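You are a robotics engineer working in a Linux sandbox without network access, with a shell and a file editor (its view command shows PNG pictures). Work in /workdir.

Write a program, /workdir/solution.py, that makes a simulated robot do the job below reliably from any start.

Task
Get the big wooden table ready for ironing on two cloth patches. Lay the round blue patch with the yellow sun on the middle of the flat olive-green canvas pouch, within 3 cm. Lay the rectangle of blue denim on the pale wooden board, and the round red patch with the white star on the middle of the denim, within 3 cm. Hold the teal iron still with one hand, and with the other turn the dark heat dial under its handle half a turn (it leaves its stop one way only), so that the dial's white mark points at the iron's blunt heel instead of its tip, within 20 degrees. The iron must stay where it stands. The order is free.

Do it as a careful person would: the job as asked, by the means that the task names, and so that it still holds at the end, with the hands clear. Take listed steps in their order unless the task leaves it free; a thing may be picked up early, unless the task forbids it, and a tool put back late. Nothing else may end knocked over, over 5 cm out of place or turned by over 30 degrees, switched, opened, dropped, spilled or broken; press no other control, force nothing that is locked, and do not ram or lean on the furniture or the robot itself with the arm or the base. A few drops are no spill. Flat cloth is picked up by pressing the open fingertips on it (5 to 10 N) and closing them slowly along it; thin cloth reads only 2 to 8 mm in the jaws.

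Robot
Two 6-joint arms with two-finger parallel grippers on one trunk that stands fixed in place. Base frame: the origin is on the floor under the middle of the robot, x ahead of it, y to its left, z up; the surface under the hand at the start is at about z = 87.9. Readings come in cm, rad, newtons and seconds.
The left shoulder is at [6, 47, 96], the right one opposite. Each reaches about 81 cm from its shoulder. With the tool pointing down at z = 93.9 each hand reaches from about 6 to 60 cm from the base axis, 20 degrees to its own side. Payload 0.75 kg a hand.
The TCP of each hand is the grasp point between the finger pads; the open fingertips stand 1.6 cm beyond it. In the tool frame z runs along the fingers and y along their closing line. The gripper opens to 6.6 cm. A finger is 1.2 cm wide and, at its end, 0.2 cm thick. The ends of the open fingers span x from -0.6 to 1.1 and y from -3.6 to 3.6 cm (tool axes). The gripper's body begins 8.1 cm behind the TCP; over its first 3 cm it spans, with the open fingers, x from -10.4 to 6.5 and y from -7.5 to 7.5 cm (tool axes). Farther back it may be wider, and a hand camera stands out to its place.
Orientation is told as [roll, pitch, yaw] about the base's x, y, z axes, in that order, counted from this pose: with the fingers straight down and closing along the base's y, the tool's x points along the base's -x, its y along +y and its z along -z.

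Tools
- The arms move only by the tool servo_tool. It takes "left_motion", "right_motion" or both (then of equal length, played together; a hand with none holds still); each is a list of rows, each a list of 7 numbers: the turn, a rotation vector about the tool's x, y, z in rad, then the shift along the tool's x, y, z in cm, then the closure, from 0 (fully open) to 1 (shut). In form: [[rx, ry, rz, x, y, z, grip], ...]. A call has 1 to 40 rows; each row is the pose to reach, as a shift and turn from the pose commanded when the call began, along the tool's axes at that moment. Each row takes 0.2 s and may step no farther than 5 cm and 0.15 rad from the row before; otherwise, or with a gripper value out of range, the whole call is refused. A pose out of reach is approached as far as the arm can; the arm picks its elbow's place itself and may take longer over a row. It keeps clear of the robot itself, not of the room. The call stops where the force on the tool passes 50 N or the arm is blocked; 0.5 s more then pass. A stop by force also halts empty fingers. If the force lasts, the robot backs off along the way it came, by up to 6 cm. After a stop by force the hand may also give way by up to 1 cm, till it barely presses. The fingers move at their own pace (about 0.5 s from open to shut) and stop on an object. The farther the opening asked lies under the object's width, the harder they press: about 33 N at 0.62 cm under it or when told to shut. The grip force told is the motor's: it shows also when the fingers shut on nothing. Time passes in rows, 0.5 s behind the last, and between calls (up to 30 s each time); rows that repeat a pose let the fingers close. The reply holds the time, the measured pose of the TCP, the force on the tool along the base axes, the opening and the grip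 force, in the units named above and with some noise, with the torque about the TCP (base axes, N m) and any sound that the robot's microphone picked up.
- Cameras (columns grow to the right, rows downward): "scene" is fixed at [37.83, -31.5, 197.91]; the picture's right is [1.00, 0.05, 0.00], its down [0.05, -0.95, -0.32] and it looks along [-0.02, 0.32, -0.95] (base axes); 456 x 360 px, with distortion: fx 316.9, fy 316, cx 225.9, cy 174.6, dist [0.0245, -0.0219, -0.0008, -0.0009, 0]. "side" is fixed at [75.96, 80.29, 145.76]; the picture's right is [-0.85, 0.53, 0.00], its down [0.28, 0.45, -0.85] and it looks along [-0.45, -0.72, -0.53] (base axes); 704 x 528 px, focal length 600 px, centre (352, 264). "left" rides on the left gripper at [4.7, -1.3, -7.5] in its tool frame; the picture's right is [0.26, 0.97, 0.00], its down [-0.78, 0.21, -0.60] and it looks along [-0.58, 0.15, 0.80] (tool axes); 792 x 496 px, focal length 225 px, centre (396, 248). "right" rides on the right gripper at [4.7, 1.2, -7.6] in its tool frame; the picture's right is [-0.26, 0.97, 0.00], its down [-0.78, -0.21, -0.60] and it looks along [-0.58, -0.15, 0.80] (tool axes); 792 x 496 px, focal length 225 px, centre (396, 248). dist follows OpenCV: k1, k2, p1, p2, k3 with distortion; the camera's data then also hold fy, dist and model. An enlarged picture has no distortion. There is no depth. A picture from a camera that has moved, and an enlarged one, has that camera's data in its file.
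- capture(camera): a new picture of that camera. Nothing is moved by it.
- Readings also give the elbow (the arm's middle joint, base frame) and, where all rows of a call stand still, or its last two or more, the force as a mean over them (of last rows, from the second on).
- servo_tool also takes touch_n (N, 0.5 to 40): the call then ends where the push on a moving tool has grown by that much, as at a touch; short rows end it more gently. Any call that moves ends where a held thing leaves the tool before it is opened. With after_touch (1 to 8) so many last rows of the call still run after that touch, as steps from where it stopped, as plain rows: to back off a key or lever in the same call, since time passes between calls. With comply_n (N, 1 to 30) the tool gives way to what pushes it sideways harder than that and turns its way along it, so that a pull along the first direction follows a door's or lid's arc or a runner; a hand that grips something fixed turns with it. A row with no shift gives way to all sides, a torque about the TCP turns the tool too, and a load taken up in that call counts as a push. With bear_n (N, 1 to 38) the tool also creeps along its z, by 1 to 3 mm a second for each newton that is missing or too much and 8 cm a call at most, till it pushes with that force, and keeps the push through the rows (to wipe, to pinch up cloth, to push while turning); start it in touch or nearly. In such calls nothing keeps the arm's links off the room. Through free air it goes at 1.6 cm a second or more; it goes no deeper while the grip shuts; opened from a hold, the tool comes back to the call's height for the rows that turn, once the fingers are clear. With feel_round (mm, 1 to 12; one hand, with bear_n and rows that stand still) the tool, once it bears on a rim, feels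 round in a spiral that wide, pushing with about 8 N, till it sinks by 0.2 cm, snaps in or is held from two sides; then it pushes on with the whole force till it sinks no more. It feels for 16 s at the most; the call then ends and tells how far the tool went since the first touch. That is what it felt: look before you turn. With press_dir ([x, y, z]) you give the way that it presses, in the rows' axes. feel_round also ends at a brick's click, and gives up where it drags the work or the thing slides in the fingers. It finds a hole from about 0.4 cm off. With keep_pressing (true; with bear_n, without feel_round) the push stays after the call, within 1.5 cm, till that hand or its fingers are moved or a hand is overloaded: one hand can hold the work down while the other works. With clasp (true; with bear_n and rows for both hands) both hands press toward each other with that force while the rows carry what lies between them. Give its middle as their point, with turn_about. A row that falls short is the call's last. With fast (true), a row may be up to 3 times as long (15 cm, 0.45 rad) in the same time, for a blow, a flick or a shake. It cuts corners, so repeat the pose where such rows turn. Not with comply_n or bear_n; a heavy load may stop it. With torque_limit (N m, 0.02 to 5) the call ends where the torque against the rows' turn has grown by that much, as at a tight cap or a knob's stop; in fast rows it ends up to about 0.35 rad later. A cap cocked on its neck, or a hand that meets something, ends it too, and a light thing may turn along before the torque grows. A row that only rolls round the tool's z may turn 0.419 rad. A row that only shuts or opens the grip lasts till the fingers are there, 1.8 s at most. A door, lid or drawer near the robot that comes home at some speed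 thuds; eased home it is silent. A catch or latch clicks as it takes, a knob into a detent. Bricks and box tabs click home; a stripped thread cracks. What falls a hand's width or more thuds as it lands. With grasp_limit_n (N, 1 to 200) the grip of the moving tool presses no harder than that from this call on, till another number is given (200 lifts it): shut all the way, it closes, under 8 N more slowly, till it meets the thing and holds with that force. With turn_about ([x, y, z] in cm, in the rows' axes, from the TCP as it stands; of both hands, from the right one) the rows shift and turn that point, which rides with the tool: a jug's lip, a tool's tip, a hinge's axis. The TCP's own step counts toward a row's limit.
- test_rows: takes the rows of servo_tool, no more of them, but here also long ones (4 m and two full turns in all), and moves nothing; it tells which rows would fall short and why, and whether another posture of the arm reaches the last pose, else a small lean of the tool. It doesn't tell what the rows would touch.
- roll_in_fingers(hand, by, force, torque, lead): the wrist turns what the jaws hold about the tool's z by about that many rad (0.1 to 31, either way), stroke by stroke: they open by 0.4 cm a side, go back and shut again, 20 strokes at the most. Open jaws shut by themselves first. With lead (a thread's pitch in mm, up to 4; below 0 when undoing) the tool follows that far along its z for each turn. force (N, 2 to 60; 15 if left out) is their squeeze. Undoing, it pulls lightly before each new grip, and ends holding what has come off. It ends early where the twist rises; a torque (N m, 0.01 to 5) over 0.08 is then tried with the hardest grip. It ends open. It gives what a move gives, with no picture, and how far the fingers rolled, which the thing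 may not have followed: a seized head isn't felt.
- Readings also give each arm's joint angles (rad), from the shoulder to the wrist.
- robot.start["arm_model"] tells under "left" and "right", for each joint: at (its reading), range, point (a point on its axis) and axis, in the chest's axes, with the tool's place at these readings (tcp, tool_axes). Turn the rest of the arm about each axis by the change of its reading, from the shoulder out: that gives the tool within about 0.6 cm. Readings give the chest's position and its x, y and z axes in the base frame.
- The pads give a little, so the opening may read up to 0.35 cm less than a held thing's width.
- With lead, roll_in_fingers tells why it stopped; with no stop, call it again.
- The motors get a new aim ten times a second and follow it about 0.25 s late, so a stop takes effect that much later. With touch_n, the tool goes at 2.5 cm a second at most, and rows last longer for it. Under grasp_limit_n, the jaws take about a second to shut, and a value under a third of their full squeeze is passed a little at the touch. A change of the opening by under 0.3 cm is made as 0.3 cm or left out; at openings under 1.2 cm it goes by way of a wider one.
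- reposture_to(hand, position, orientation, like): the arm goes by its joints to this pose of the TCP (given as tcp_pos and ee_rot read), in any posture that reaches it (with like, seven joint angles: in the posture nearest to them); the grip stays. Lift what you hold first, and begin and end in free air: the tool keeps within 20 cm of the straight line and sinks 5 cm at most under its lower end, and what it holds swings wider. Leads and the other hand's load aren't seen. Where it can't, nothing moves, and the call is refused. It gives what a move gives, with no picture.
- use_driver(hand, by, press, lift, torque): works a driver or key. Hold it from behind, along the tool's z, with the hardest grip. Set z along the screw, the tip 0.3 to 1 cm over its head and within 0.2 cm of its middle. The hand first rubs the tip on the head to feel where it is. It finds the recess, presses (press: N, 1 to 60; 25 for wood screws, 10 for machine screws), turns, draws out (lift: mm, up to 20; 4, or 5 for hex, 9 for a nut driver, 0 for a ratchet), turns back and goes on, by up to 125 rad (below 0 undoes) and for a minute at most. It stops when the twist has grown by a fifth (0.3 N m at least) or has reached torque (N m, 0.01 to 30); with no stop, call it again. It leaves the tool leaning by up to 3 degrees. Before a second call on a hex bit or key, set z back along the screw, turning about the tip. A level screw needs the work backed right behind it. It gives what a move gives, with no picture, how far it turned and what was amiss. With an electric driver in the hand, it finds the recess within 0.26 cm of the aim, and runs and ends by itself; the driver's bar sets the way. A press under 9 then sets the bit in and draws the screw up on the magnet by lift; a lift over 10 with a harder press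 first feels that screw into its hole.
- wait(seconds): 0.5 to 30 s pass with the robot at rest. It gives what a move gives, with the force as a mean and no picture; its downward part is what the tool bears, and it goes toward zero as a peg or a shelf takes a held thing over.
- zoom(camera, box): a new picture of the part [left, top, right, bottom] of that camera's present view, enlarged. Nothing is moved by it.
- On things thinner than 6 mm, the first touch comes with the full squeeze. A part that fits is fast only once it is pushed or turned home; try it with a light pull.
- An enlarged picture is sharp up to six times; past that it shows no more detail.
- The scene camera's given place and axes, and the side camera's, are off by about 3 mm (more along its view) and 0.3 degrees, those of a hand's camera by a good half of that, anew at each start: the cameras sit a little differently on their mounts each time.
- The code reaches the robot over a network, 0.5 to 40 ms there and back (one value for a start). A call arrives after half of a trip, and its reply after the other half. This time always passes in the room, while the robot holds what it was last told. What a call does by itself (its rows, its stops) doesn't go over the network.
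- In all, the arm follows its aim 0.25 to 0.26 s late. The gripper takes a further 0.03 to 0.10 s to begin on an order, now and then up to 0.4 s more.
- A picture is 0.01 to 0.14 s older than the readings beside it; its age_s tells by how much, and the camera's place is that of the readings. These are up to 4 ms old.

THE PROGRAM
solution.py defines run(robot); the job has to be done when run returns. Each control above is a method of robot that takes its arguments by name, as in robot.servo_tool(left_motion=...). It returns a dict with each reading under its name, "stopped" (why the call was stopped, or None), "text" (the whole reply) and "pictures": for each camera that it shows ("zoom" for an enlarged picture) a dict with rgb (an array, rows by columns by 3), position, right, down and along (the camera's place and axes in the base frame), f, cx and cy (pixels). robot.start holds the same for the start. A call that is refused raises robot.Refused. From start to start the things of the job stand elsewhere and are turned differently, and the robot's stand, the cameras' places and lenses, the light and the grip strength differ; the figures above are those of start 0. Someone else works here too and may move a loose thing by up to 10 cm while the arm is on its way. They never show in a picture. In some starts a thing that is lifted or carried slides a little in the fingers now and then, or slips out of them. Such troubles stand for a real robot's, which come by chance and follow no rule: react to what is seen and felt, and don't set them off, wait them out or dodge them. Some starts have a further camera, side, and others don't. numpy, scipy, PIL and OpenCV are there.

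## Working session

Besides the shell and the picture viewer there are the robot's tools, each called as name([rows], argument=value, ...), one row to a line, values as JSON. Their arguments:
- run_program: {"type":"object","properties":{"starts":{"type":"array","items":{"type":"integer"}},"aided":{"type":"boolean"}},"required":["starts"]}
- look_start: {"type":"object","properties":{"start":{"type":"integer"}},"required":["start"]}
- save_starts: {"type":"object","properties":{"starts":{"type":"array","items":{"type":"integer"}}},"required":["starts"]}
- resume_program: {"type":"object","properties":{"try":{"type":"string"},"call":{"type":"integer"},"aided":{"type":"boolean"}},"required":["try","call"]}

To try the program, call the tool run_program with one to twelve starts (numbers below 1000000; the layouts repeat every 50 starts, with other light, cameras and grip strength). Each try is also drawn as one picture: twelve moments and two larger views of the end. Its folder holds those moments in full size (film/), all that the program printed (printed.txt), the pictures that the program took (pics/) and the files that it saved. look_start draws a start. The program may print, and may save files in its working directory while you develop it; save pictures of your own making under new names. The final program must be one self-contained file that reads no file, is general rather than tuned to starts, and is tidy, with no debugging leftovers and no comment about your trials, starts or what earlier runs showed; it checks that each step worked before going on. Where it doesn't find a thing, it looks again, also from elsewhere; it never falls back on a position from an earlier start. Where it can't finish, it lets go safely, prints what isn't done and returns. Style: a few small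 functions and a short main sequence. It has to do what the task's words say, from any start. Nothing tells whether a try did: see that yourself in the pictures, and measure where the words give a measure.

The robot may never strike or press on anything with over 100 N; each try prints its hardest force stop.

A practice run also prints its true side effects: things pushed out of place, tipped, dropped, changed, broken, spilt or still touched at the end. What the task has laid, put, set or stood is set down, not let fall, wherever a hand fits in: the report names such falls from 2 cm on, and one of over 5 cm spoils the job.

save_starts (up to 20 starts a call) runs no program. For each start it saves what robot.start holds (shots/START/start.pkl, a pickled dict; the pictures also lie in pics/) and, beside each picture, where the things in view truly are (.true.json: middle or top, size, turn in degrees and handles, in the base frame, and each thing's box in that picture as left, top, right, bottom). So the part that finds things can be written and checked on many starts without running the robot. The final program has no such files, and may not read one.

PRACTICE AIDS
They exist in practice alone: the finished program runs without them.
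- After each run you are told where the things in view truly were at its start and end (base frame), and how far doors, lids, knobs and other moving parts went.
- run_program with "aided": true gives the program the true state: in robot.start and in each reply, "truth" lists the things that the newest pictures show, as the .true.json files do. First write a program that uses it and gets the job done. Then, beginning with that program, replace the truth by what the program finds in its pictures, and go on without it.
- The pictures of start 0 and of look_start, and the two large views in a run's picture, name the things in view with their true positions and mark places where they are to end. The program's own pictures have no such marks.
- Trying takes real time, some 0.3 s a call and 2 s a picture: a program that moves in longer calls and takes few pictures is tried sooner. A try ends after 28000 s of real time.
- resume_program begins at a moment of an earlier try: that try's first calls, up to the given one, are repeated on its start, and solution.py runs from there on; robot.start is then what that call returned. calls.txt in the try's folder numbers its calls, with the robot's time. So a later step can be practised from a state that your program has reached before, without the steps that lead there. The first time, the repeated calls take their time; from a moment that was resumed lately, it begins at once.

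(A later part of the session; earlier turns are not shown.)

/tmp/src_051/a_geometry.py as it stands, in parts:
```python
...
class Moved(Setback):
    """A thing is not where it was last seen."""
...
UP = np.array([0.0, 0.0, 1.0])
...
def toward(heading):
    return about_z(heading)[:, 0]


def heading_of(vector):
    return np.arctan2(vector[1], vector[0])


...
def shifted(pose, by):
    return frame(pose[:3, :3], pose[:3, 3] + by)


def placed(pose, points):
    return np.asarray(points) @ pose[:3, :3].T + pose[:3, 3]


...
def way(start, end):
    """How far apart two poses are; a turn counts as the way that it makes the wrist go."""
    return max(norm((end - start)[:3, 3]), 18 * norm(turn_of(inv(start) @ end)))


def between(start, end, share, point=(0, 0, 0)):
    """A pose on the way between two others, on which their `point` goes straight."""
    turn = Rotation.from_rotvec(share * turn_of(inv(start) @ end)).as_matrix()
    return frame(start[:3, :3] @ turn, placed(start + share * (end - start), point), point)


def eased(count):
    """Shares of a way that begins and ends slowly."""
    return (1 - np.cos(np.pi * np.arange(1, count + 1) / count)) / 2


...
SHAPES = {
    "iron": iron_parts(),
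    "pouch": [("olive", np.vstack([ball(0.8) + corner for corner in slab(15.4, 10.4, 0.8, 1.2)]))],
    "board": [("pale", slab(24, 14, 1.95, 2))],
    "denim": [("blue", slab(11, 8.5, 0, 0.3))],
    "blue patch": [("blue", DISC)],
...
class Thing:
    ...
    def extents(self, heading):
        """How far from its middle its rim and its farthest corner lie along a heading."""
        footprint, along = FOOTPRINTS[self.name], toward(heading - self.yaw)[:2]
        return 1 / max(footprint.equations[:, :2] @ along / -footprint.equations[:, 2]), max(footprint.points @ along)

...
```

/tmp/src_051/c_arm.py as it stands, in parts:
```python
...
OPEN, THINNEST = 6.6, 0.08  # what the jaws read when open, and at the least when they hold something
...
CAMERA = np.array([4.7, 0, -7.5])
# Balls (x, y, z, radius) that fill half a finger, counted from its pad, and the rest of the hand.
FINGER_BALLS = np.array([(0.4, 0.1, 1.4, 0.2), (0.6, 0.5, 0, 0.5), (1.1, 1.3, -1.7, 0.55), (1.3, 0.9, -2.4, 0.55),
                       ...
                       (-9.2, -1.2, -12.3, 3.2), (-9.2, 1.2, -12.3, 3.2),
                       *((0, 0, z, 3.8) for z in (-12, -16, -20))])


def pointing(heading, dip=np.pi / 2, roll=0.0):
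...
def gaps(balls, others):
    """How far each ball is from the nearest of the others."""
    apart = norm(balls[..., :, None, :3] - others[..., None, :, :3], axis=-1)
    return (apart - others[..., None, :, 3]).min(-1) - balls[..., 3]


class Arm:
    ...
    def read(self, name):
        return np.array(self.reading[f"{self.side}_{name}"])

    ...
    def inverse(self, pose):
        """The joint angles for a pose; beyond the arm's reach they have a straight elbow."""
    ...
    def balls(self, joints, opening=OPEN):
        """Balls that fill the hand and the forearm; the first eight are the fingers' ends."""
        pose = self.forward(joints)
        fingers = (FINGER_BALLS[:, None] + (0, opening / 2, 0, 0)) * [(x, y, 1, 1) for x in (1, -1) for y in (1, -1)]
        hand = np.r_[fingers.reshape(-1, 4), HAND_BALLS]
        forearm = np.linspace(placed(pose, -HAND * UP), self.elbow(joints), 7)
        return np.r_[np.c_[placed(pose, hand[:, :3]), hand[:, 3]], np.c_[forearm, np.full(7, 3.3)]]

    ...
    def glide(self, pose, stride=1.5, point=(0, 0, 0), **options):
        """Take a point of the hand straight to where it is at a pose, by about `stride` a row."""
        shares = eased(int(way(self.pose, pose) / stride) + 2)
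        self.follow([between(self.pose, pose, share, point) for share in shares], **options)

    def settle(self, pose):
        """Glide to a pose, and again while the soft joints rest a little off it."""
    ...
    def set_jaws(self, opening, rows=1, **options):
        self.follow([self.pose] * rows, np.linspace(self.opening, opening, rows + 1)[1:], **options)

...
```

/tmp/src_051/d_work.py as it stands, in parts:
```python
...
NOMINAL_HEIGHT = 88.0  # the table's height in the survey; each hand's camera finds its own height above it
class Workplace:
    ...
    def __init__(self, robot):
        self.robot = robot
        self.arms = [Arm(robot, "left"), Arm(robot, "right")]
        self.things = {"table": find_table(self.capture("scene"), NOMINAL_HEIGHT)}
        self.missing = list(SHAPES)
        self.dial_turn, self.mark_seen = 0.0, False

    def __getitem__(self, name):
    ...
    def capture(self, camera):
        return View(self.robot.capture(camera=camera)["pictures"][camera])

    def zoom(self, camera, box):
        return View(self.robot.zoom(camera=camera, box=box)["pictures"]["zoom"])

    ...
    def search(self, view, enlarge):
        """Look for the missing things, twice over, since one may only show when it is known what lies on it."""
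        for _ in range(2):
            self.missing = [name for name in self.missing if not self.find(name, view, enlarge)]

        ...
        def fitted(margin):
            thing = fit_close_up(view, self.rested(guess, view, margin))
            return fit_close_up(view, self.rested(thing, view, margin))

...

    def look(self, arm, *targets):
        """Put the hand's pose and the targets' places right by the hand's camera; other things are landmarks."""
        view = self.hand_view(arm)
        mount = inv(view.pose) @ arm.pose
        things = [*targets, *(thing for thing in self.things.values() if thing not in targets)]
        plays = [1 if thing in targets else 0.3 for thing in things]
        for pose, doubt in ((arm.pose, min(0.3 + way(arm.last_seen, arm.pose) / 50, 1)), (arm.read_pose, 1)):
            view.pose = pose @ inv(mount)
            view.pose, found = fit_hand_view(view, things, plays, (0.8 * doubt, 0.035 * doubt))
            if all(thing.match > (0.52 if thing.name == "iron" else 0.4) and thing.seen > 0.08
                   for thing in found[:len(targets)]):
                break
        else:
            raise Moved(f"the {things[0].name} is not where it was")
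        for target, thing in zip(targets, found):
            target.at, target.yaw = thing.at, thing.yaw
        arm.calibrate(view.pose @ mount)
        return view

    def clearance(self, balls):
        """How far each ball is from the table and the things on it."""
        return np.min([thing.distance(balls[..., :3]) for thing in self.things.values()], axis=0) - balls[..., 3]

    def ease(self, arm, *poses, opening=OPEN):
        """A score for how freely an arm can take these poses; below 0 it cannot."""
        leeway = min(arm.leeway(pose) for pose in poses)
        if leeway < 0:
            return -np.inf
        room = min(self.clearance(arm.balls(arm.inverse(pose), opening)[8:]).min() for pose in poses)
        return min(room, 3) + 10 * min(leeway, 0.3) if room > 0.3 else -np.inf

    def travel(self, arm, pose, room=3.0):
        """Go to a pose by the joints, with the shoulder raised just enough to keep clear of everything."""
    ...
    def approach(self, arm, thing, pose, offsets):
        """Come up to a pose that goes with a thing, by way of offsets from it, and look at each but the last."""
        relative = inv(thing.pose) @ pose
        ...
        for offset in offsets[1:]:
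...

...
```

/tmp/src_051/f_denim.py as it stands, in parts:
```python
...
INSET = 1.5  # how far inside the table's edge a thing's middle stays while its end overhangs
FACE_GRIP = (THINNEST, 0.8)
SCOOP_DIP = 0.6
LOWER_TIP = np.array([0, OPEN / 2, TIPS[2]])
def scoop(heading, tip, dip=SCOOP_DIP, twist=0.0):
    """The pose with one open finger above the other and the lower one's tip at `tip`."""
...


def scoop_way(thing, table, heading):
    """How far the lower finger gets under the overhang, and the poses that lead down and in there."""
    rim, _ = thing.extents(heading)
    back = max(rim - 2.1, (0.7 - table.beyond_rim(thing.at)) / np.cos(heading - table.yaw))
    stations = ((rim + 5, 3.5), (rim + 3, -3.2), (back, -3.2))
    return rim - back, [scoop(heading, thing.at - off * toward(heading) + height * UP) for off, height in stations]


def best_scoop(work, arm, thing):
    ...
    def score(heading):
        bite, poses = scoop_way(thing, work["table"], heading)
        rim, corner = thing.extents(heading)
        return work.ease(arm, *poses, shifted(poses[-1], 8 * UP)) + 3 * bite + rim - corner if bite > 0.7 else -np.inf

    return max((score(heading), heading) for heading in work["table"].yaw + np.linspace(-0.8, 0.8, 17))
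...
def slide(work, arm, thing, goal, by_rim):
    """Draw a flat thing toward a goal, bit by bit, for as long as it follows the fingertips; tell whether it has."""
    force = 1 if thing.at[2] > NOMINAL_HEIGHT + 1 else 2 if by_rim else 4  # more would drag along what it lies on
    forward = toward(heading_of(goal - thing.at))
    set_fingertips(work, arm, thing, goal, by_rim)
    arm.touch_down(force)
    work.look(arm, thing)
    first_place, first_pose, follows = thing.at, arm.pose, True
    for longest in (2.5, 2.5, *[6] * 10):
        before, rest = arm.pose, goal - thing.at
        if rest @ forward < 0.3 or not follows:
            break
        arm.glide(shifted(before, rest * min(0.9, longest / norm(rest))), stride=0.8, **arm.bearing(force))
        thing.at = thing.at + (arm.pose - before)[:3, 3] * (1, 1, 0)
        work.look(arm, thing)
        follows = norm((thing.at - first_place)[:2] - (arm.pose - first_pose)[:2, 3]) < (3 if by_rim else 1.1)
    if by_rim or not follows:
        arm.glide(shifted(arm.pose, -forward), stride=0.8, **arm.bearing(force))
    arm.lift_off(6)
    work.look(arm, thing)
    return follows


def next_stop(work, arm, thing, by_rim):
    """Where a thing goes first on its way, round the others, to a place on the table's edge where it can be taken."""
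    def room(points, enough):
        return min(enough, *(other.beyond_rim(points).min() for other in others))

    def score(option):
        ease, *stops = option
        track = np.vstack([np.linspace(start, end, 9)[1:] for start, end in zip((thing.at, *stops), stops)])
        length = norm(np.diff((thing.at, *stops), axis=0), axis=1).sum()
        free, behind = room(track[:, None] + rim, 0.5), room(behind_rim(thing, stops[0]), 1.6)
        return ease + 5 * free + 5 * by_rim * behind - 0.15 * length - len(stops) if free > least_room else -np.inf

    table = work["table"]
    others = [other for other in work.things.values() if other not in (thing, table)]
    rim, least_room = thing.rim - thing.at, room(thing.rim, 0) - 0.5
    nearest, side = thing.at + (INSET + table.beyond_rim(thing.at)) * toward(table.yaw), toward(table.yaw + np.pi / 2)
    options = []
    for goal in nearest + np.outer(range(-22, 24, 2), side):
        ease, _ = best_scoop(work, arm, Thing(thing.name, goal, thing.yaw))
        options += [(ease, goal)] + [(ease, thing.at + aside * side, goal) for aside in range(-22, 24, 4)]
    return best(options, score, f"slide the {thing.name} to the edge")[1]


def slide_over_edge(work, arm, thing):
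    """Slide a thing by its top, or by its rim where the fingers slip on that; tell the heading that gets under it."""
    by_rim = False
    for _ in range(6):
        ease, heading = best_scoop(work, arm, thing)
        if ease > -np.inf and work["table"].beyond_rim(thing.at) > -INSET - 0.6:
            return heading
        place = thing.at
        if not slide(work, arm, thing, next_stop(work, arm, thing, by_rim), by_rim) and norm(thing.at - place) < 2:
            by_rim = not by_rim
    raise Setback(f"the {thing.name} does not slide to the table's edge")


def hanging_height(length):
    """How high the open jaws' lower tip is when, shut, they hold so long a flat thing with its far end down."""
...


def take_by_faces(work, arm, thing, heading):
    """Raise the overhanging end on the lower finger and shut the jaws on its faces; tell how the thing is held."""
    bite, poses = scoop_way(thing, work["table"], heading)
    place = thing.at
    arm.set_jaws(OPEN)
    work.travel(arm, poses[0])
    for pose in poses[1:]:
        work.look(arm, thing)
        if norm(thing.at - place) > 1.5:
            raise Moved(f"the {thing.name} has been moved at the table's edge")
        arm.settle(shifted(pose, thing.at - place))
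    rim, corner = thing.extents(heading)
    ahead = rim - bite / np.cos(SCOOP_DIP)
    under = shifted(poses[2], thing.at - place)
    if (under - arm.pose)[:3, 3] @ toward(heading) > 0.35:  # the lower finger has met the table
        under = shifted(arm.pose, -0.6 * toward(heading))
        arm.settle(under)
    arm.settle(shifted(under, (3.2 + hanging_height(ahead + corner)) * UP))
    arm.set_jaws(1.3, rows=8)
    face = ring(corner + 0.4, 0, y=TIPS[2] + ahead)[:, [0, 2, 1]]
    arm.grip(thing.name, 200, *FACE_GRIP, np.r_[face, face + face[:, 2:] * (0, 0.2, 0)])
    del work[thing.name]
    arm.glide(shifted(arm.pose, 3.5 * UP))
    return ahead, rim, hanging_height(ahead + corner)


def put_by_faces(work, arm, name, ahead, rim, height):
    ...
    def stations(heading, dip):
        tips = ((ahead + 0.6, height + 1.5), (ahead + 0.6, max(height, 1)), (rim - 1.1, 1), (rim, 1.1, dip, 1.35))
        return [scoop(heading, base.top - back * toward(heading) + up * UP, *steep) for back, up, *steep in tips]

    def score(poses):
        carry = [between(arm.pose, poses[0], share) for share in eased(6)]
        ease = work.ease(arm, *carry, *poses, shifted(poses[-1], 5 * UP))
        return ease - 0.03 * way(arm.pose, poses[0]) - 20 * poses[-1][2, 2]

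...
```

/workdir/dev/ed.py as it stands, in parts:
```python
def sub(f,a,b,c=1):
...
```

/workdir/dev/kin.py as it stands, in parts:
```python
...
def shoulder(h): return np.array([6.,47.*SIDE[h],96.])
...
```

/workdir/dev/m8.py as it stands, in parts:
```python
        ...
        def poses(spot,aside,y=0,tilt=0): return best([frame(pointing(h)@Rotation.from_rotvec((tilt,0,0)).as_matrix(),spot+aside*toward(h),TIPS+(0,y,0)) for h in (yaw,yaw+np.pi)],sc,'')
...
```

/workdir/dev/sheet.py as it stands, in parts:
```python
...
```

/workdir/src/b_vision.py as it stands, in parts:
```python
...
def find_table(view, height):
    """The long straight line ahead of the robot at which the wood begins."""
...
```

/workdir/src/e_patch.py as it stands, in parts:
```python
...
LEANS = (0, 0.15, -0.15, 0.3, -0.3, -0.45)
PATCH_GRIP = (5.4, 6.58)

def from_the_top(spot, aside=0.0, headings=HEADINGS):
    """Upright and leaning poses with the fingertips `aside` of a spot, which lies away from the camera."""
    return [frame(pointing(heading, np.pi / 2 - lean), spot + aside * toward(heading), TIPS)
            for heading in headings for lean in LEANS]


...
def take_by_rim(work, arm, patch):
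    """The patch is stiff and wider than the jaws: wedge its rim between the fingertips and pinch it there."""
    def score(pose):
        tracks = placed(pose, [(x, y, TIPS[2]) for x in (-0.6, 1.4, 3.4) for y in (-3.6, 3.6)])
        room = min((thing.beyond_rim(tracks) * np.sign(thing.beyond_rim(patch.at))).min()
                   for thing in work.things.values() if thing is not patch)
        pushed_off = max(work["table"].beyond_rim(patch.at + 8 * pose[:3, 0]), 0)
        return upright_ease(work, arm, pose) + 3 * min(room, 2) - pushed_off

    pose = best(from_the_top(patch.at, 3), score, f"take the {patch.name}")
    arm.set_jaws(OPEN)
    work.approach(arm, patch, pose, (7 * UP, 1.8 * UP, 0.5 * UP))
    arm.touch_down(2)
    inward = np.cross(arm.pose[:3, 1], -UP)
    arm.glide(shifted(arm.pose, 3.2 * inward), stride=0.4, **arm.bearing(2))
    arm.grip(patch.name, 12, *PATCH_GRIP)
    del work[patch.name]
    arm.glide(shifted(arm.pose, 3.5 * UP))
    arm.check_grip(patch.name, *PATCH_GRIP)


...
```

```bash
cd /workdir && python3 dev/sheet.py 2 792 runs/052_start0/fit12{3,4}.jpg runs/052_start0/film/0{7,8}_*; W=200 dev/lg 052_start25 | awk '/^13[0-9] /{p=1} p' | head -42 | cut -c1-170
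```

```text
136 251.8 l set_jaws 1 [-0. 0. 0. 0.] [21.89,64.96,116.0] gap 6.6 0.0 
137 260.6 l travel 40 [ 11.3 -27.3 15.5 0. ] [35.85,39.56,100.4] gap 6.6 0.1 
138 264.5 l travel 17 [-8.7 1.6 3.9 0. ] [32.92,31.46,96.16] gap 6.6 0.0  err [-0.4 0.5 -1. ] [-13 13 21 33 -2 -26]
 look 47 [0.2 0.1 0.6] [0.8 0.5 0.5] blue patch m0.84 s1.00 at [35.5 32.3] 3 d0.3 true [36.1,32.0,88.8] yaw 63.0 |tab 0.9 0.6 |red 0.0 0.1
140 267.7 l glide 6 [-0.3 0.6 4.7 0. ] [32.91,31.07,91.4] gap 6.6 0.0  err [ 0. -0. -0.] [ 0 3 -2 -1 2 0]
 look 48 [-0. 0. -0.1] [-0.3 -0.2 -0.1] blue patch m0.84 s1.00 at [35.6 32.2] 3 d0.2 true [36.1,32.0,88.8] yaw 63.0 |tab 0.9 0.4
142 270.1 l glide 3 [0. 0.1 1.1 0. ] [32.97,31.04,90.32] gap 6.6 0.1  err [-0. 0. 0.] [ 2 -3 2 -3 -1 7]
143 272.6 l touch_down 10 [-0. -0. 0. 0.] [32.97,31.04,90.29] gap 6.6 0.4 
144 275.0 l glide 9 [ 3.6 0.3 -0.3 0. ] [35.83,31.68,90.27] gap 6.6 0.0  err [-0.2 -0.1 0. ] [ -5 -3 3 2 1 -12]
145 278.3 l set_jaws 1 [-0. 0. 0. 1.] [36.04,32.02,90.26] gap 3.43 0.3 stopped in row 1 (left hand): the held thing left the tool; the commanded pose is now the measured 
SETBACK the left arm was stopped: stopped in row 1 (left hand): the held thing left the tool; the commanded pose is now the measured one
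146 280.8 l glide 10 [ 0.1 -0. -7.9 1. ] [35.93,32.06,97.33] gap 0.0 13.8  err [-0.1 0.1 0.2] [-1 -7 3 1 0 -1]
147 281.5 l set_jaws 1 [0. 0. 0. 1.] [35.93,32.06,97.36] gap 0.0 13.5 
148 282.6 l set_jaws 1 [0. 0. 0. 0.] [35.91,32.07,97.55] gap 6.6 0.0  err [-0.1 0.3 -0.5] [ 49 8 12 -45 -3 42]
SURVEY 11.0 19.5 23.2 180 
158 300.6 l set_jaws 1 [-0. 0. 0. 0.] [22.08,64.64,115.39] gap 6.6 0.1 
159 309.6 l travel 40 [ 8.1 -27.8 15.8 0. ] [38.81,41.11,100.38] gap 6.6 0.0 
160 313.5 l travel 17 [-8.5 2.9 4.1 0. ] [37.22,32.38,95.96] gap 6.6 0.1  err [ 0.1 0.5 -0.8] [ -2 21 3 31 0 -15]
 look 55 [ 0.1 -0.1 0.1] [ 0.4 -0.2 0.1] blue patch m0.87 s1.00 at [39.5 33.1] 4 d0.1 true [40.0,32.9,88.8] yaw 56.0 |tab 0.9 0.5 |pou 0.9 0.1
162 316.9 l glide 6 [-0.6 0.5 4.4 0. ] [36.71,31.85,91.6] gap 6.6 0.0  err [-0.1 -0.1 0.1] [ 0 -4 1 -5 3 0]
 look 56 [ 0.1 0. -0.1] [ 0.3 -0.4 -0.9] blue patch m0.92 s1.00 at [39.7 33.1] 5 d0.2 true [40.0,32.9,88.8] yaw 56.0 |tab 0.9 0.4 |pou 0.8 0.1
164 319.6 l glide 3 [0.2 0.1 1.3 0. ] [36.96,31.73,90.37] gap 6.6 0.1  err [-0. -0.1 -0. ] [-3 -1 2 1 -4 6]
165 322.2 l touch_down 10 [-0. 0. 0. 0.] [36.96,31.73,90.31] gap 6.6 0.0 
166 324.5 l glide 9 [ 3.5 0.4 -0.4 0. ] [39.86,32.33,90.31] gap 6.6 0.0  err [-0.1 -0.3 0. ] [-4 0 -1 -8 3 -8]
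167 325.4 l set_jaws 1 [0. 0. 0. 1.] [39.96,32.39,90.31] gap 6.5 9.7 
168 327.3 l glide 4 [ 0.1 0.1 -4.6 1. ] [40.08,32.57,93.48] gap 6.47 9.7  err [ 0.1 0.2 -0.3] [ 5 3 4 0 -9 10]
169 330.1 l travel 10 [ 8.2 -3.2 0.6 1. ] [46.86,38.08,94.03] gap 6.47 9.7  err [-0. 0. -0.1] [ 0 1 1 2 -1 4]
 look 57 [-0.1 -0.1 -0.1] [-0.8 -0.5 0.7] pouch m0.88 s0.50 at [50. 39.6] 98 d1.4 true [50.2,39.7,89.6] yaw 98.0 |tab 0.8 0.5 |iro 0.5 0.1
171 332.7 l glide 4 [1.5 0.8 1.6 1. ] [48.45,38.28,92.38] gap 6.45 9.6  err [ 0. 0.1 -0. ] [ 0 1 -1 4 1 -6]
172 335.2 l touch_down 10 [-0. -0. 0. 1.] [48.87,38.22,92.22] gap 6.45 9.4 
173 336.4 l set_jaws 1 [ 0. 0. -0. 1.] [48.9,38.19,92.24] gap 6.5 3.5 
174 338.5 l set_jaws 1 [ 0. 0. -0. 0.] [48.86,38.16,92.28] gap 6.6 0.0 
175 340.2 l glide 6 [-1.9 -0.3 -3.1 0. ] [47.23,37.41,93.74] gap 6.6 0.1  err [-0.4 0.2 -0.5] [ 1 4 12 0 3 2]
176 341.6 l glide 4 [ 0.3 0.3 -3.5 0. ] [47.16,37.38,96.64] gap 6.6 0.0  err [-0.1 -0.1 -0.1] [-2 -2 7 0 -5 0] err [-0.3 0.2 -0.3] [ 62 1 8 -56 1 47]
SURVEY 0.4 19.5 23.2 180 PUT blu [0.1 0.4] [] 1.57
186 362.5 r set_jaws 1 [-0. 0. -0. 0.8] [21.46,-65.42,115.89] gap 1.38 0.0 
187 371.6 r travel 40 [10. 30.6 18.2 0.8] [39.55,-39.12,97.72] gap 1.38 0.1 
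188 373.1 r travel 5 [-1.2 0. 0.6 0.8] [39.34,-37.92,97.07] gap 1.38 0.1  err [ 0.2 -0.2 -0.6] [ 0 19 -2 -11 -2 0]
 look 64 [-0.1 0.6 0.7] [-0.7 -0.2 0.1] denim m0.97 s0.81 at [ 38.1 -38.6] 3 d0.2 true [38.4,-38.4,88.8] yaw -87.0 |tab 0.8 0.5 |iro 0.8 0.3 |boa 0.9 0.5 |red 0.7 0.7
190 375.5 r glide 6 [0.3 0.3 4.5 0.8] [39.27,-38.21,92.59] gap 1.38 0.1  err [0.1 0.2 0.1] [ 1 1 -6 6 1 2]
191 376.4 r glide 2 [ 0.3 0.1 -0.4 0.8] [39.1,-38.53,92.3] gap 1.38 0.1  err [-0. -0.1 -0.1] [ 0 0 3 -3 -3 -2]
 look 65 [ 0. 0. -0.2] [-0.3 0.3 0. ] denim m0.01 s0.68 at [ 38.5 -38.5] 3 d0.4 true [39.4,-43.6,88.8] yaw -86.0 |tab 1.0 0.3 |iro 0.9 0.1 |boa 1.0 0.5 |red 0.7 0.7
```

View /workdir/dev/v.png

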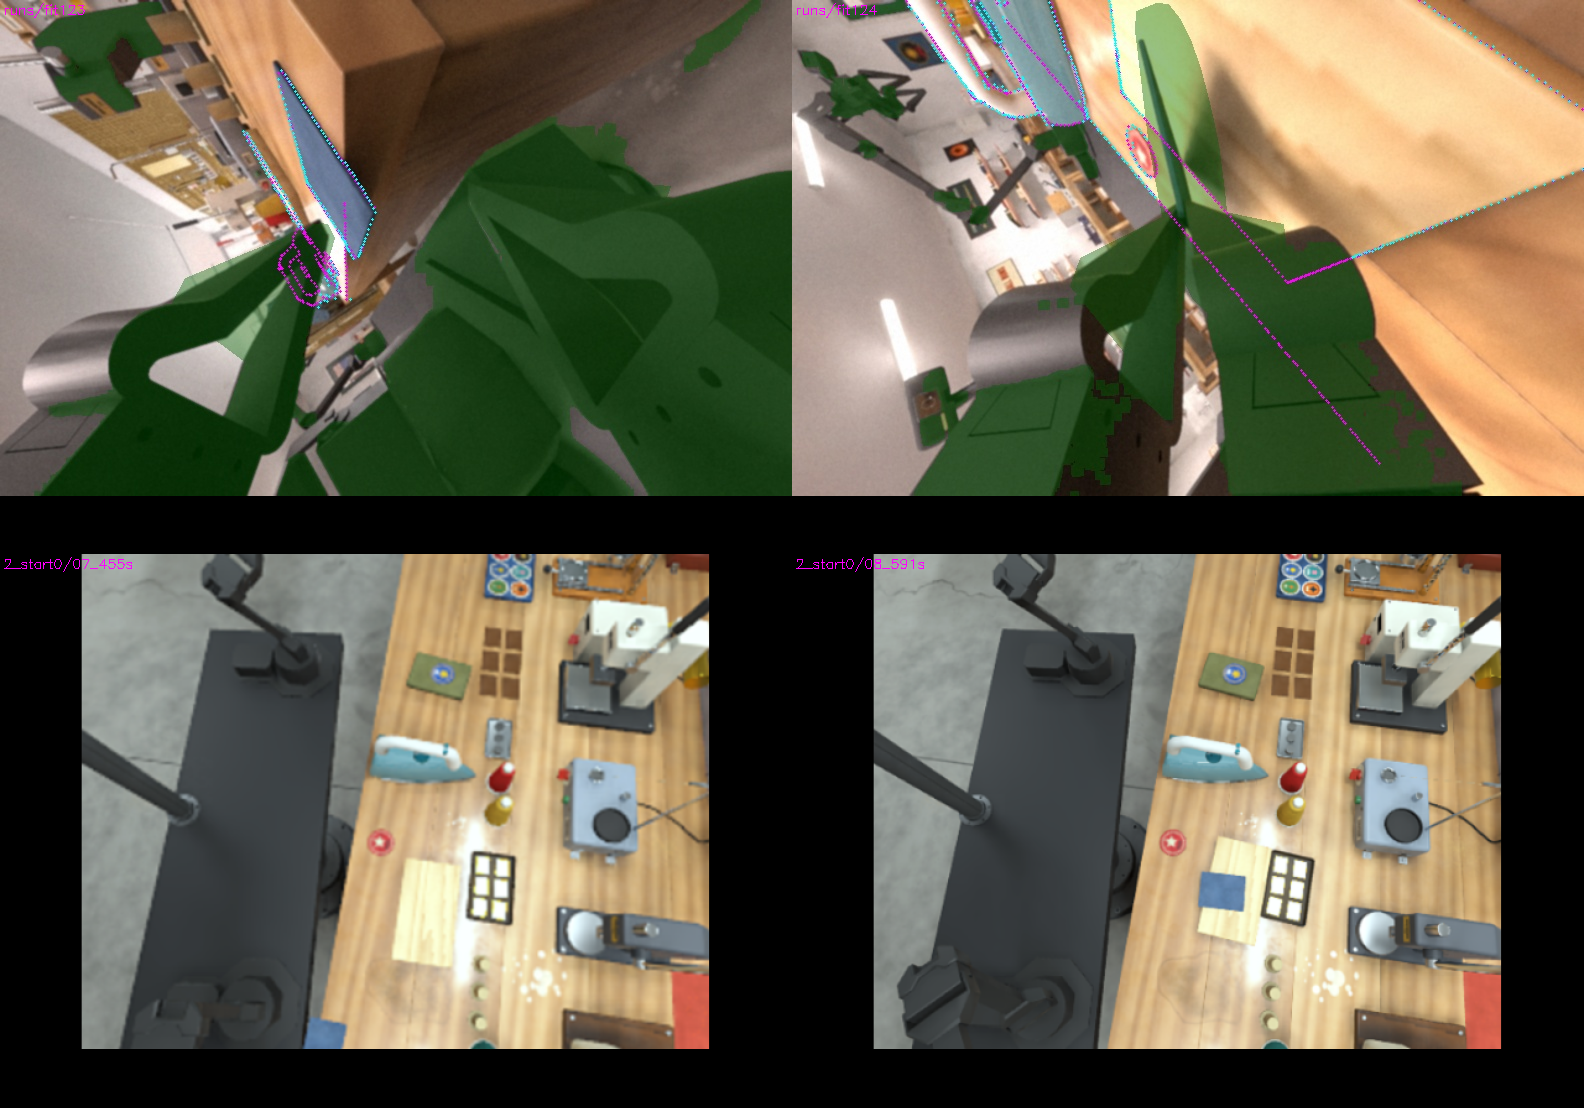

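```bash
cd /workdir && grep -A1 -e "^29[78] " -e "^30[0-5] " runs/052_start0/log.txt | cut -c1-170; for s in 13 18 26 28 0; do echo $s; grep -e "_by_rim" -e "release" runs/052_start$s/log.txt | tail -12 | grep -v settle | sed -e 's/<[a-z_<]* / /' | cut -c1-150; done
```

```text
297 555.2 r glide<take_by_faces<lay_by_faces 4 [ 0.1 -2.8 -2.1  1. ] [19.25, -56.65, 98.07] F [0.4, -0.3, -7.8] gap 0.18 32.9 
        err [-0.   0.  -0.1] [ 0  7  1 -1  0 -3]
298 561.5 r glide<put_by_faces<deliver 28 [ -2.9 -22.6  33.3   1. ] [47.51, -28.54, 96.65] F [-18.3, -2.7, 2.4] gap 0.23 32.8 
        err [ 0.  -0.8 -1.3] [-10  17   7 -26  -1   7]
--
300 563.7 r glide<settle<put_by_faces 5 [ 3.1 -1.4  1.5  1. ] [49.08, -25.32, 96.61] F [-17.2, -5.5, 3.0] gap 0.21 33.2 
        err [ 0.   0.1 -0.1] [  2   7 -11  -2   8   0]
301 567.2 r set_jaws<put_by_faces<deliver 12 [-0.  0.  0.  0.] [49.0, -25.29, 96.55] F [-11.6, -3.0, -3.6] gap 6.6 0.1 
302 568.5 r glide<settle<put_by_faces 4 [-0.3  3.1  0.9  0. ] [49.57, -26.08, 93.75] F [2.2, 1.1, 5.8] gap 6.6 0.1 
        err [ 0.2  0.  -0.2] [  0   4  -2  -2 -10   3]
303 569.5 r glide<settle<put_by_faces 2 [-0.3 -1.9 -1.2  0. ] [49.31, -26.21, 93.88] F [9.9, 2.6, -4.8] gap 6.6 0.0 
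        err [-0.1 -0.  -0.1] [ 0  0  5 -1 -1 -4]
304 573.4 r glide<put_by_faces<deliver 40 [3.7 3.3 0.4 0. ] [50.24, -25.78, 93.87] F [19.0, 3.2, -2.6] gap 6.6 0.2 
SETBACK the right arm was stopped: it fell short
305 575.1 r glide<withdraw<let_go 10 [-0.   0.2 -7.3  0. ] [50.7, -28.45, 97.61] F [-0.7, 0.9, -7.1] gap 6.6 0.0 
        err [-1.2  2.2 -1. ] [  44  -55  126   15 -112  -47]
13
134 250.1 l set_jaws 1 [-0.  0. -0.  0.] [22.3, 65.27, 114.72] F [-4.5, -3.5, -3.1] gap 6.58 0.1 
135 257.0 l travel 31 [ 10.3 -33.9  20.    0. ] [40.98, 34.23, 96.39] F [1.1, -0.5, 6.7] gap 6.58 0.0 
140 264.6 l touch_down 10 [-0. -0. -0.  0.] [40.67, 34.49, 89.14] F [2.9, -0.5, 7.6] gap 6.56 0.1 
141 266.9 l glide 9 [ 3.2  0.1 -0.   0. ] [38.18, 35.38, 89.12] F [19.8, -5.5, 7.2] gap 6.58 0.0 
142 267.7 l set_jaws 1 [0. 0. 0. 1.] [38.12, 35.38, 89.11] F [14.4, -4.1, 6.4] gap 6.49 9.7 
143 269.0 l glide 4 [-0.5 -0.  -4.9  1. ] [37.72, 35.55, 92.58] F [1.1, 0.3, -9.9] gap 6.49 9.8 
144 275.0 l travel 26 [-16.4  13.1   0.8   1. ] [57.46, 42.55, 93.38] F [-23.0, 1.4, -4.3] gap 6.49 9.8 
149 281.8 l touch_down 10 [0.2 0.  2.1 1. ] [57.73, 42.86, 91.24] F [-0.9, 0.4, 5.1] gap 6.49 10.1 
150 283.1 l set_jaws 1 [ 0.  0. -0.  1.] [57.71, 42.87, 91.13] F [5.4, 0.2, 5.8] gap 6.54 2.4 
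151 284.2 l set_jaws 1 [-0.  0.  0.  0.] [57.73, 42.86, 91.13] F [11.3, -1.6, 3.5] gap 6.6 0.1 
152 285.9 l glide 6 [-1.4  0.1 -2.   0. ] [58.91, 42.89, 92.86] F [-25.3, 2.2, -4.2] gap 6.6 0.1 
153 287.3 l glide 4 [-0.  -0.  -5.2  0. ] [58.95, 42.91, 95.72] F [0.6, -1.1, -9.3] gap 6.6 0.0 
18
130 235.9 l set_jaws 1 [0. 0. 0. 0.] [20.55, 65.5, 116.06] F [2.9, 3.8, -0.2] gap 6.55 0.0 
131 242.4 l travel 29 [  5.5 -28.9  18.5   0. ] [36.34, 42.87, 95.65] F [1.8, 0.7, 5.6] gap 6.55 0.0 
136 250.6 l touch_down 10 [-0.  0. -0.  0.] [36.52, 41.45, 89.28] F [0.2, -1.4, 7.9] gap 6.57 0.5 
137 252.9 l glide 9 [ 3.2 -0.3 -0.1  0. ] [34.23, 42.33, 89.3] F [20.7, -6.4, 8.4] gap 6.55 0.2 
138 253.9 l set_jaws 1 [-0.  0.  0.  1.] [34.13, 42.33, 89.28] F [18.4, -5.9, 8.8] gap 6.48 10.7 
139 255.2 l glide 4 [-0.5  0.6 -4.6  1. ] [33.59, 42.72, 92.59] F [1.1, -1.9, -8.9] gap 6.48 10.5 
140 260.2 l travel 21 [-6.5 19.1  1.8  1. ] [48.04, 56.85, 93.52] F [-14.0, -4.0, -2.1] gap 6.48 10.5 
143 265.0 l touch_down 10 [ 0. -0.  0.  1.] [48.96, 57.0, 91.34] F [3.1, 2.0, 9.9] gap 6.48 10.8 
144 265.7 l set_jaws 1 [-0. -0.  0.  1.] [48.96, 57.01, 91.32] F [-8.9, -1.9, 4.1] gap 6.52 3.4 
145 266.4 l set_jaws 1 [ 0. -0. -0.  0.] [48.94, 57.04, 91.34] F [-10.9, -0.5, 2.8] gap 6.57 0.1 
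146 268.1 l glide 6 [-1.3  0.3 -2.   0. ] [49.96, 57.12, 92.78] F [-17.2, -1.8, -3.4] gap 6.59 0.0 
147 269.4 l glide 4 [ 0.2  0.4 -4.6  0. ] [50.03, 57.09, 95.68] F [0.8, 1.7, -6.9] gap 6.59 0.0 
26
131 229.9 l set_jaws 1 [-0.  0.  0.  0.] [21.21, 63.9, 115.99] F [6.1, 5.6, 3.0] gap 6.59 0.1 
132 237.1 l travel 32 [ 11.3 -25.4  18.9   0. ] [34.46, 40.39, 96.42] F [1.3, 1.1, 7.0] gap 6.59 0.1 
139 246.9 l touch_down 10 [0. 0. 0. 0.] [34.54, 40.51, 89.72] F [0.2, -0.4, 8.5] gap 6.59 0.0 
140 249.2 l glide 9 [ 3.2  0.2 -0.1  0. ] [32.56, 41.88, 89.72] F [19.6, -8.5, 8.5] gap 6.59 0.0 
141 250.2 l set_jaws 1 [ 0. -0.  0.  1.] [32.51, 41.88, 89.75] F [14.3, -6.8, 7.0] gap 6.52 9.6 
142 251.5 l glide 4 [-0.6  0.2 -4.5  1. ] [31.87, 42.29, 93.06] F [1.2, -0.8, -10.3] gap 6.52 9.6 
143 256.2 l travel 19 [-16.5   4.8   0.6   1. ] [48.74, 38.13, 94.15] F [-16.7, 4.9, -2.5] gap 6.51 9.6 
147 262.4 l touch_down 10 [ 0. -0.  0.  1.] [49.57, 37.91, 91.68] F [2.4, -2.0, 5.9] gap 6.52 9.4 
148 263.6 l set_jaws 1 [-0.  0. -0.  1.] [49.55, 37.93, 91.61] F [-5.1, 0.5, 3.6] gap 6.55 2.8 
149 264.8 l set_jaws 1 [0. 0. 0. 0.] [49.55, 37.94, 91.64] F [-2.0, 1.1, 0.1] gap 6.59 0.0 
150 266.6 l glide 6 [-1.6 -0.2 -2.1  0. ] [50.59, 37.3, 93.28] F [-18.3, 4.8, -3.3] gap 6.59 0.0 
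151 267.9 l glide 4 [ 0.   0.  -4.7  0. ] [50.59, 37.19, 96.12] F [0.5, 0.7, -8.6] gap 6.59 0.1 
28
132 236.7 l travel 40 [  9.1 -36.4  19.3   0. ] [42.58, 32.57, 97.52] F [-8.1, 3.3, 0.0] gap 6.6 0.1 
133 238.8 l travel 8 [-3.6  0.4  1.7  0. ] [41.79, 29.08, 95.87] F [-4.0, 3.4, 1.9] gap 6.6 0.1 
139 247.0 l touch_down 10 [-0. -0. -0.  0.] [42.1, 28.93, 89.51] F [3.6, -0.1, 9.4] gap 6.6 0.1 
140 249.3 l glide 9 [ 3.4  0.5 -0.5  0. ] [43.29, 30.56, 89.55] F [-18.7, -2.0, 6.8] gap 6.6 0.7 
141 250.2 l set_jaws 1 [-0.  0. -0.  1.] [43.35, 30.77, 89.53] F [-10.2, -2.8, 7.9] gap 6.51 11.2 
142 251.6 l glide 4 [-0.2  0.2 -4.8  1. ] [43.66, 31.54, 92.49] F [-1.1, 0.5, -10.1] gap 6.51 11.3 
143 255.8 l travel 17 [5.6 9.4 0.4 1. ] [54.73, 31.89, 93.86] F [-11.6, 3.7, 0.5] gap 6.51 10.7 
146 260.1 l touch_down 10 [ 0.  0. -0.  1.] [55.09, 32.15, 91.42] F [5.3, -2.7, 8.0] gap 6.48 11.5 
147 260.9 l set_jaws 1 [0. 0. 0. 1.] [55.12, 32.17, 91.45] F [3.3, -1.6, 9.3] gap 6.54 3.2 
148 262.6 l set_jaws 1 [ 0.  0. -0.  0.] [55.14, 32.19, 91.49] F [9.7, -2.8, 2.9] gap 6.6 0.0 
149 264.3 l glide 6 [-1.7  0.4 -4.5  0. ] [54.36, 30.84, 93.38] F [-1.9, 0.8, -9.5] gap 6.6 0.1 
150 265.6 l glide 4 [-0.1  0.  -3.   0. ] [54.36, 30.8, 96.48] F [-2.5, 1.8, -8.1] gap 6.6 0.0 
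0
136 240.5 l set_jaws 1 [ 0. -0.  0.  0.] [21.44, 64.23, 115.82] F [-1.0, -1.9, -0.3] gap 6.55 0.1 
137 248.0 l travel 34 [ 13.9 -38.1  20.9   0. ] [40.55, 28.8, 95.46] F [-1.0, 2.3, 4.0] gap 6.55 0.1 
143 257.1 l touch_down 10 [-0. -0. -0.  0.] [41.22, 28.27, 89.59] F [0.9, -0.9, 8.8] gap 6.55 0.1 
144 259.4 l glide 9 [ 3.2 -0.2 -0.   0. ] [38.92, 28.89, 89.59] F [24.0, -7.3, 7.9] gap 6.55 0.0 
145 260.3 l set_jaws 1 [ 0.  0. -0.  1.] [38.76, 28.88, 89.61] F [20.0, -7.3, 7.1] gap 6.46 9.2 
146 261.6 l glide 4 [-0.5 -0.1 -5.1  1. ] [38.11, 28.77, 93.14] F [0.7, 0.7, -10.3] gap 6.46 10.1 
147 265.4 l travel 15 [-8.5 16.3  0.9  1. ] [49.76, 42.51, 93.72] F [-16.8, 1.5, -3.3] gap 6.46 10.0 
151 271.0 l touch_down 10 [ 0. -0. -0.  1.] [50.69, 42.96, 91.51] F [3.6, -0.2, 11.0] gap 6.49 9.7 
152 272.2 l set_jaws 1 [-0.  0. -0.  1.] [50.69, 42.83, 91.51] F [-2.9, -0.1, 7.8] gap 6.51 4.0 
153 274.3 l set_jaws 1 [-0. -0. -0.  0.] [50.65, 42.88, 91.57] F [-10.6, 1.5, -3.4] gap 6.6 0.0 
154 276.0 l glide 6 [-1.6  0.2 -2.1  0. ] [51.83, 43.26, 93.0] F [-18.7, 1.0, -3.5] gap 6.6 0.2 
155 277.3 l glide 4 [ 0.  -0.  -4.7  0. ] [51.82, 43.33, 95.87] F [0.1, -0.5, -9.2] gap 6.6 0.1 
```

```bash
cd /workdir && python3 - <<'E'
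import sys; sys.path.insert(0,'dev')
from ed import sub
f='src/d_work.py'
sub(f,'''        self.missing = list(SHAPES)
        self.search(self.capture("scene"), lambda box: self.zoom("scene", box))
''','''        view = self.capture("scene")
        self.things["table"], self.missing = find_table(view, NOMINAL_HEIGHT), list(SHAPES)
        self.search(view, lambda box: self.zoom("scene", box))
''')
sub(f,'''    def look(self, arm, *targets):
        """Put the hand's pose and the targets' places right by the hand's camera; other things are landmarks."""
''','''    def look(self, arm, *targets, at_edge=False):
        """Put the hand's pose and the targets' places right by the hand's camera; other things are landmarks.

        For work at the table's edge, that is put right as well.
        """
''')
sub(f,'''        for target, thing in zip(targets, found):
            target.at, target.yaw = thing.at, thing.yaw
''','''        for thing, fitted in zip(things, found):
            if thing in targets or (at_edge and thing.name == "table" and fitted.match > 0.4):
                thing.at, thing.yaw = fitted.at, fitted.yaw
''')
sub(f,'''        room = min(self.clearance(arm.balls(arm.inverse(pose), opening)[8:]).min() for pose in poses)
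''','''        balls = np.array([arm.balls(arm.inverse(pose), opening)[8:] for pose in poses])
        room = min(self.clearance(balls).min(), gaps(balls, SHOULDER_BALLS + np.r_[arm.shoulder, 0]).min())
''')
f='src/c_arm.py'
sub(f,'''                       *((0, 0, z, 3.8) for z in (-12, -16, -20))])
''','''                       *((0, 0, z, 3.8) for z in (-12, -16, -20))])
SHOULDER_BALLS = np.array([(0, 0, 0, 7.5), (0, 0, -7, 7.5)])
''')
sub(f,"counted from its pad, and the rest of the hand.","counted from its pad, the rest of the hand and the shoulder.")
f='src/f_denim.py'
sub(f,'''def scoop_way(thing, table, heading):
    """How far the lower finger gets under the overhang, and the poses that lead down and in there."""
''','''def bite(thing, pose):
    """How far the lower finger reaches under a thing."""
    heading = heading_of(pose[:3, 2])
    return thing.extents(heading)[0] - (thing.at - placed(pose, LOWER_TIP)) @ toward(heading)


def scoop_way(thing, table, heading):
    """The poses that lead the lower finger down beside the table's edge and in under a thing's overhang."""
''')
sub(f,"    return rim - back, [scoop(","    return [scoop(")
sub(f,'''        bite, poses = scoop_way(thing, work["table"], heading)
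        rim, corner = thing.extents(heading)
        return work.ease(arm, *poses, shifted(poses[-1], 8 * UP)) + 3 * bite + rim - corner if bite > 0.7 else -np.inf
''','''        *way_in, under = scoop_way(thing, work["table"], heading)
        if bite(thing, under) < 0.7:
            return -np.inf
        rim, corner = thing.extents(heading)
        return work.ease(arm, *way_in, under, shifted(under, 10 * UP)) + 3 * bite(thing, under) + rim - corner
''')
sub(f,'''    forward = toward(heading_of(goal - thing.at))
    set_fingertips''','''    forward, goal_on_table = toward(heading_of(goal - thing.at)), placed(inv(work["table"].pose), goal)
    set_fingertips''')
sub(f,'''    work.look(arm, thing)
    first_place''','''    work.look(arm, thing, at_edge=True)
    first_place''')
sub(f,'''arm.pose, goal - thing.at
        if rest''','''arm.pose, placed(work["table"].pose, goal_on_table) - thing.at
        if rest''')
sub(f,'''        work.look(arm, thing)
        follows''','''        work.look(arm, thing, at_edge=True)
        follows''')
sub(f,'''    work.look(arm, thing)
    return follows''','''    work.look(arm, thing, at_edge=True)
    return follows''')
sub(f,'''    for goal in nearest + np.outer(range(-22, 24, 2), side):
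        ease, _''','''    goals = nearest + np.outer(range(-30, 32, 2), side)
    for goal in goals[abs(goals[:, 1]) < EDGE_SPAN]:
        ease, _''')
sub(f,'''    options = []
    goals = nearest + np.outer(range(-30, 32, 2), side)
''','''    goals, options = nearest + np.outer(range(-30, 32, 2), side), []
''')
sub(f,'''FACE_GRIP =''','''EDGE_SPAN = 44  # how far to either side the edge is used; beyond that the table may end
FACE_GRIP =''')
sub(f,"> -INSET - 0.6:","> -INSET - 0.45:")
a=open('src/f_denim.py').read(); i=a.index('def take_by_faces'); j=a.index('    arm.set_jaws(1.3, rows=8)')
a=a[:i]+'''def settle_at_edge(arm, pose):
    """Go to a pose beside the table, or a little short of it if the finger meets the table; tell which."""
    arm.glide(pose, stride=1.0)
    if norm(arm.read("contact_force")) > 21:
        back = -0.6 * toward(heading_of(pose[:3, 2]))
        arm.glide(shifted(arm.pose, back))
        pose = shifted(pose, back)
    if way(arm.pose, pose) > 0.2:
        arm.settle(pose)
    return pose


def take_by_faces(work, arm, thing, heading):
    """Raise the overhanging end on the lower finger and shut the jaws on its faces; tell how the thing is held."""
    place = thing.at
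    arm.set_jaws(OPEN)
    work.travel(arm, scoop_way(thing, work["table"], heading)[0])
    for station in (1, 2):
        work.look(arm, thing, at_edge=True)
        if norm(thing.at - place) > 1.5:
            raise Moved(f"the {thing.name} has been moved at the table's edge")
        under = settle_at_edge(arm, scoop_way(thing, work["table"], heading)[station])
    rim, corner = thing.extents(heading)
    ahead = rim - bite(thing, under) / np.cos(SCOOP_DIP)
    settle_at_edge(arm, shifted(under, (3.2 + hanging_height(ahead + corner)) * UP))
'''+a[j:]
open('src/f_denim.py','w').write(a)
sub(f,'''    arm.glide(shifted(arm.pose, 3.5 * UP))
    return ahead''','''    arm.glide(shifted(arm.pose, 5 * UP))
    return ahead''')
sub(f,"(ahead + 0.6, height + 1.5)","(ahead + 0.6, height + 3)")
sub(f,'''        carry = [between(arm.pose, poses[0], share) for share in eased(6)]
        ease = work.ease(arm, *carry, *poses, shifted(poses[-1], 5 * UP))
''','''        carry = [between(arm.pose, poses[0], share) for share in eased(8)]
        twist = [between(*poses[-2:], share, LOWER_TIP) for share in eased(8)]
        ease = work.ease(arm, *carry, *poses, *twist, shifted(poses[-1], 5 * UP))
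''')
f='src/e_patch.py'
sub(f,'PATCH_GRIP = (5.4, 6.58)','PATCH_JAWS, PATCH_GRIP = 6.28, (5.0, 6.58)')
sub(f,'''    arm.set_jaws(OPEN)
    work.approach(arm, patch''','''    arm.set_jaws(PATCH_JAWS)
    work.approach(arm, patch''')
sub(f,'''for x in (-0.6, 1.4, 3.4) for y in (-3.6, 3.6)])
''','''for x in (-0.6, 1.2, 3) for y in (-3.5, 3.5)])
        tracks = np.r_[tracks, patch.rim + 2.5 * toward(heading_of(pose[:3, 0]))]
''')
sub(f,'3.2 * inward','2.7 * inward')
sub(f,'''with the fingertips `aside` of a spot, which lies away from the camera.''','''with the fingertips `aside` of a spot, which lies on the camera's side.''')
E
ls dev/*.py; grep -l next_stop dev/*.py
```

```text
dev/aid.py
dev/bundle.py
dev/bundle2.py
dev/col.py
dev/dbg.py
dev/dr.py
dev/dr2.py
dev/e0.py
dev/e1.py
dev/e2.py
dev/e3.py
dev/e4.py
dev/e5.py
dev/ed.py
dev/find.py
dev/kin.py
dev/lay.py
dev/lib.py
dev/m1.py
dev/m10.py
dev/m11.py
dev/m12.py
dev/m13.py
dev/m2.py
dev/m3.py
dev/m4.py
dev/m5.py
dev/m6.py
dev/m7.py
dev/m8.py
dev/m9.py
dev/prof.py
dev/pt.py
dev/rp.py
dev/sheet.py
dev/sl.py
dev/sol045.py
dev/t1.py
dev/t10.py
dev/t11.py
dev/t12.py
dev/t13.py
dev/t14.py
dev/t15.py
dev/t16.py
dev/t17.py
dev/t2.py
dev/t20.py
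dev/t21.py
dev/t3.py
dev/t4.py
dev/t5.py
dev/t6.py
dev/t7.py
dev/t8.py
dev/t9.py
dev/tpose.py
dev/vis.py
```

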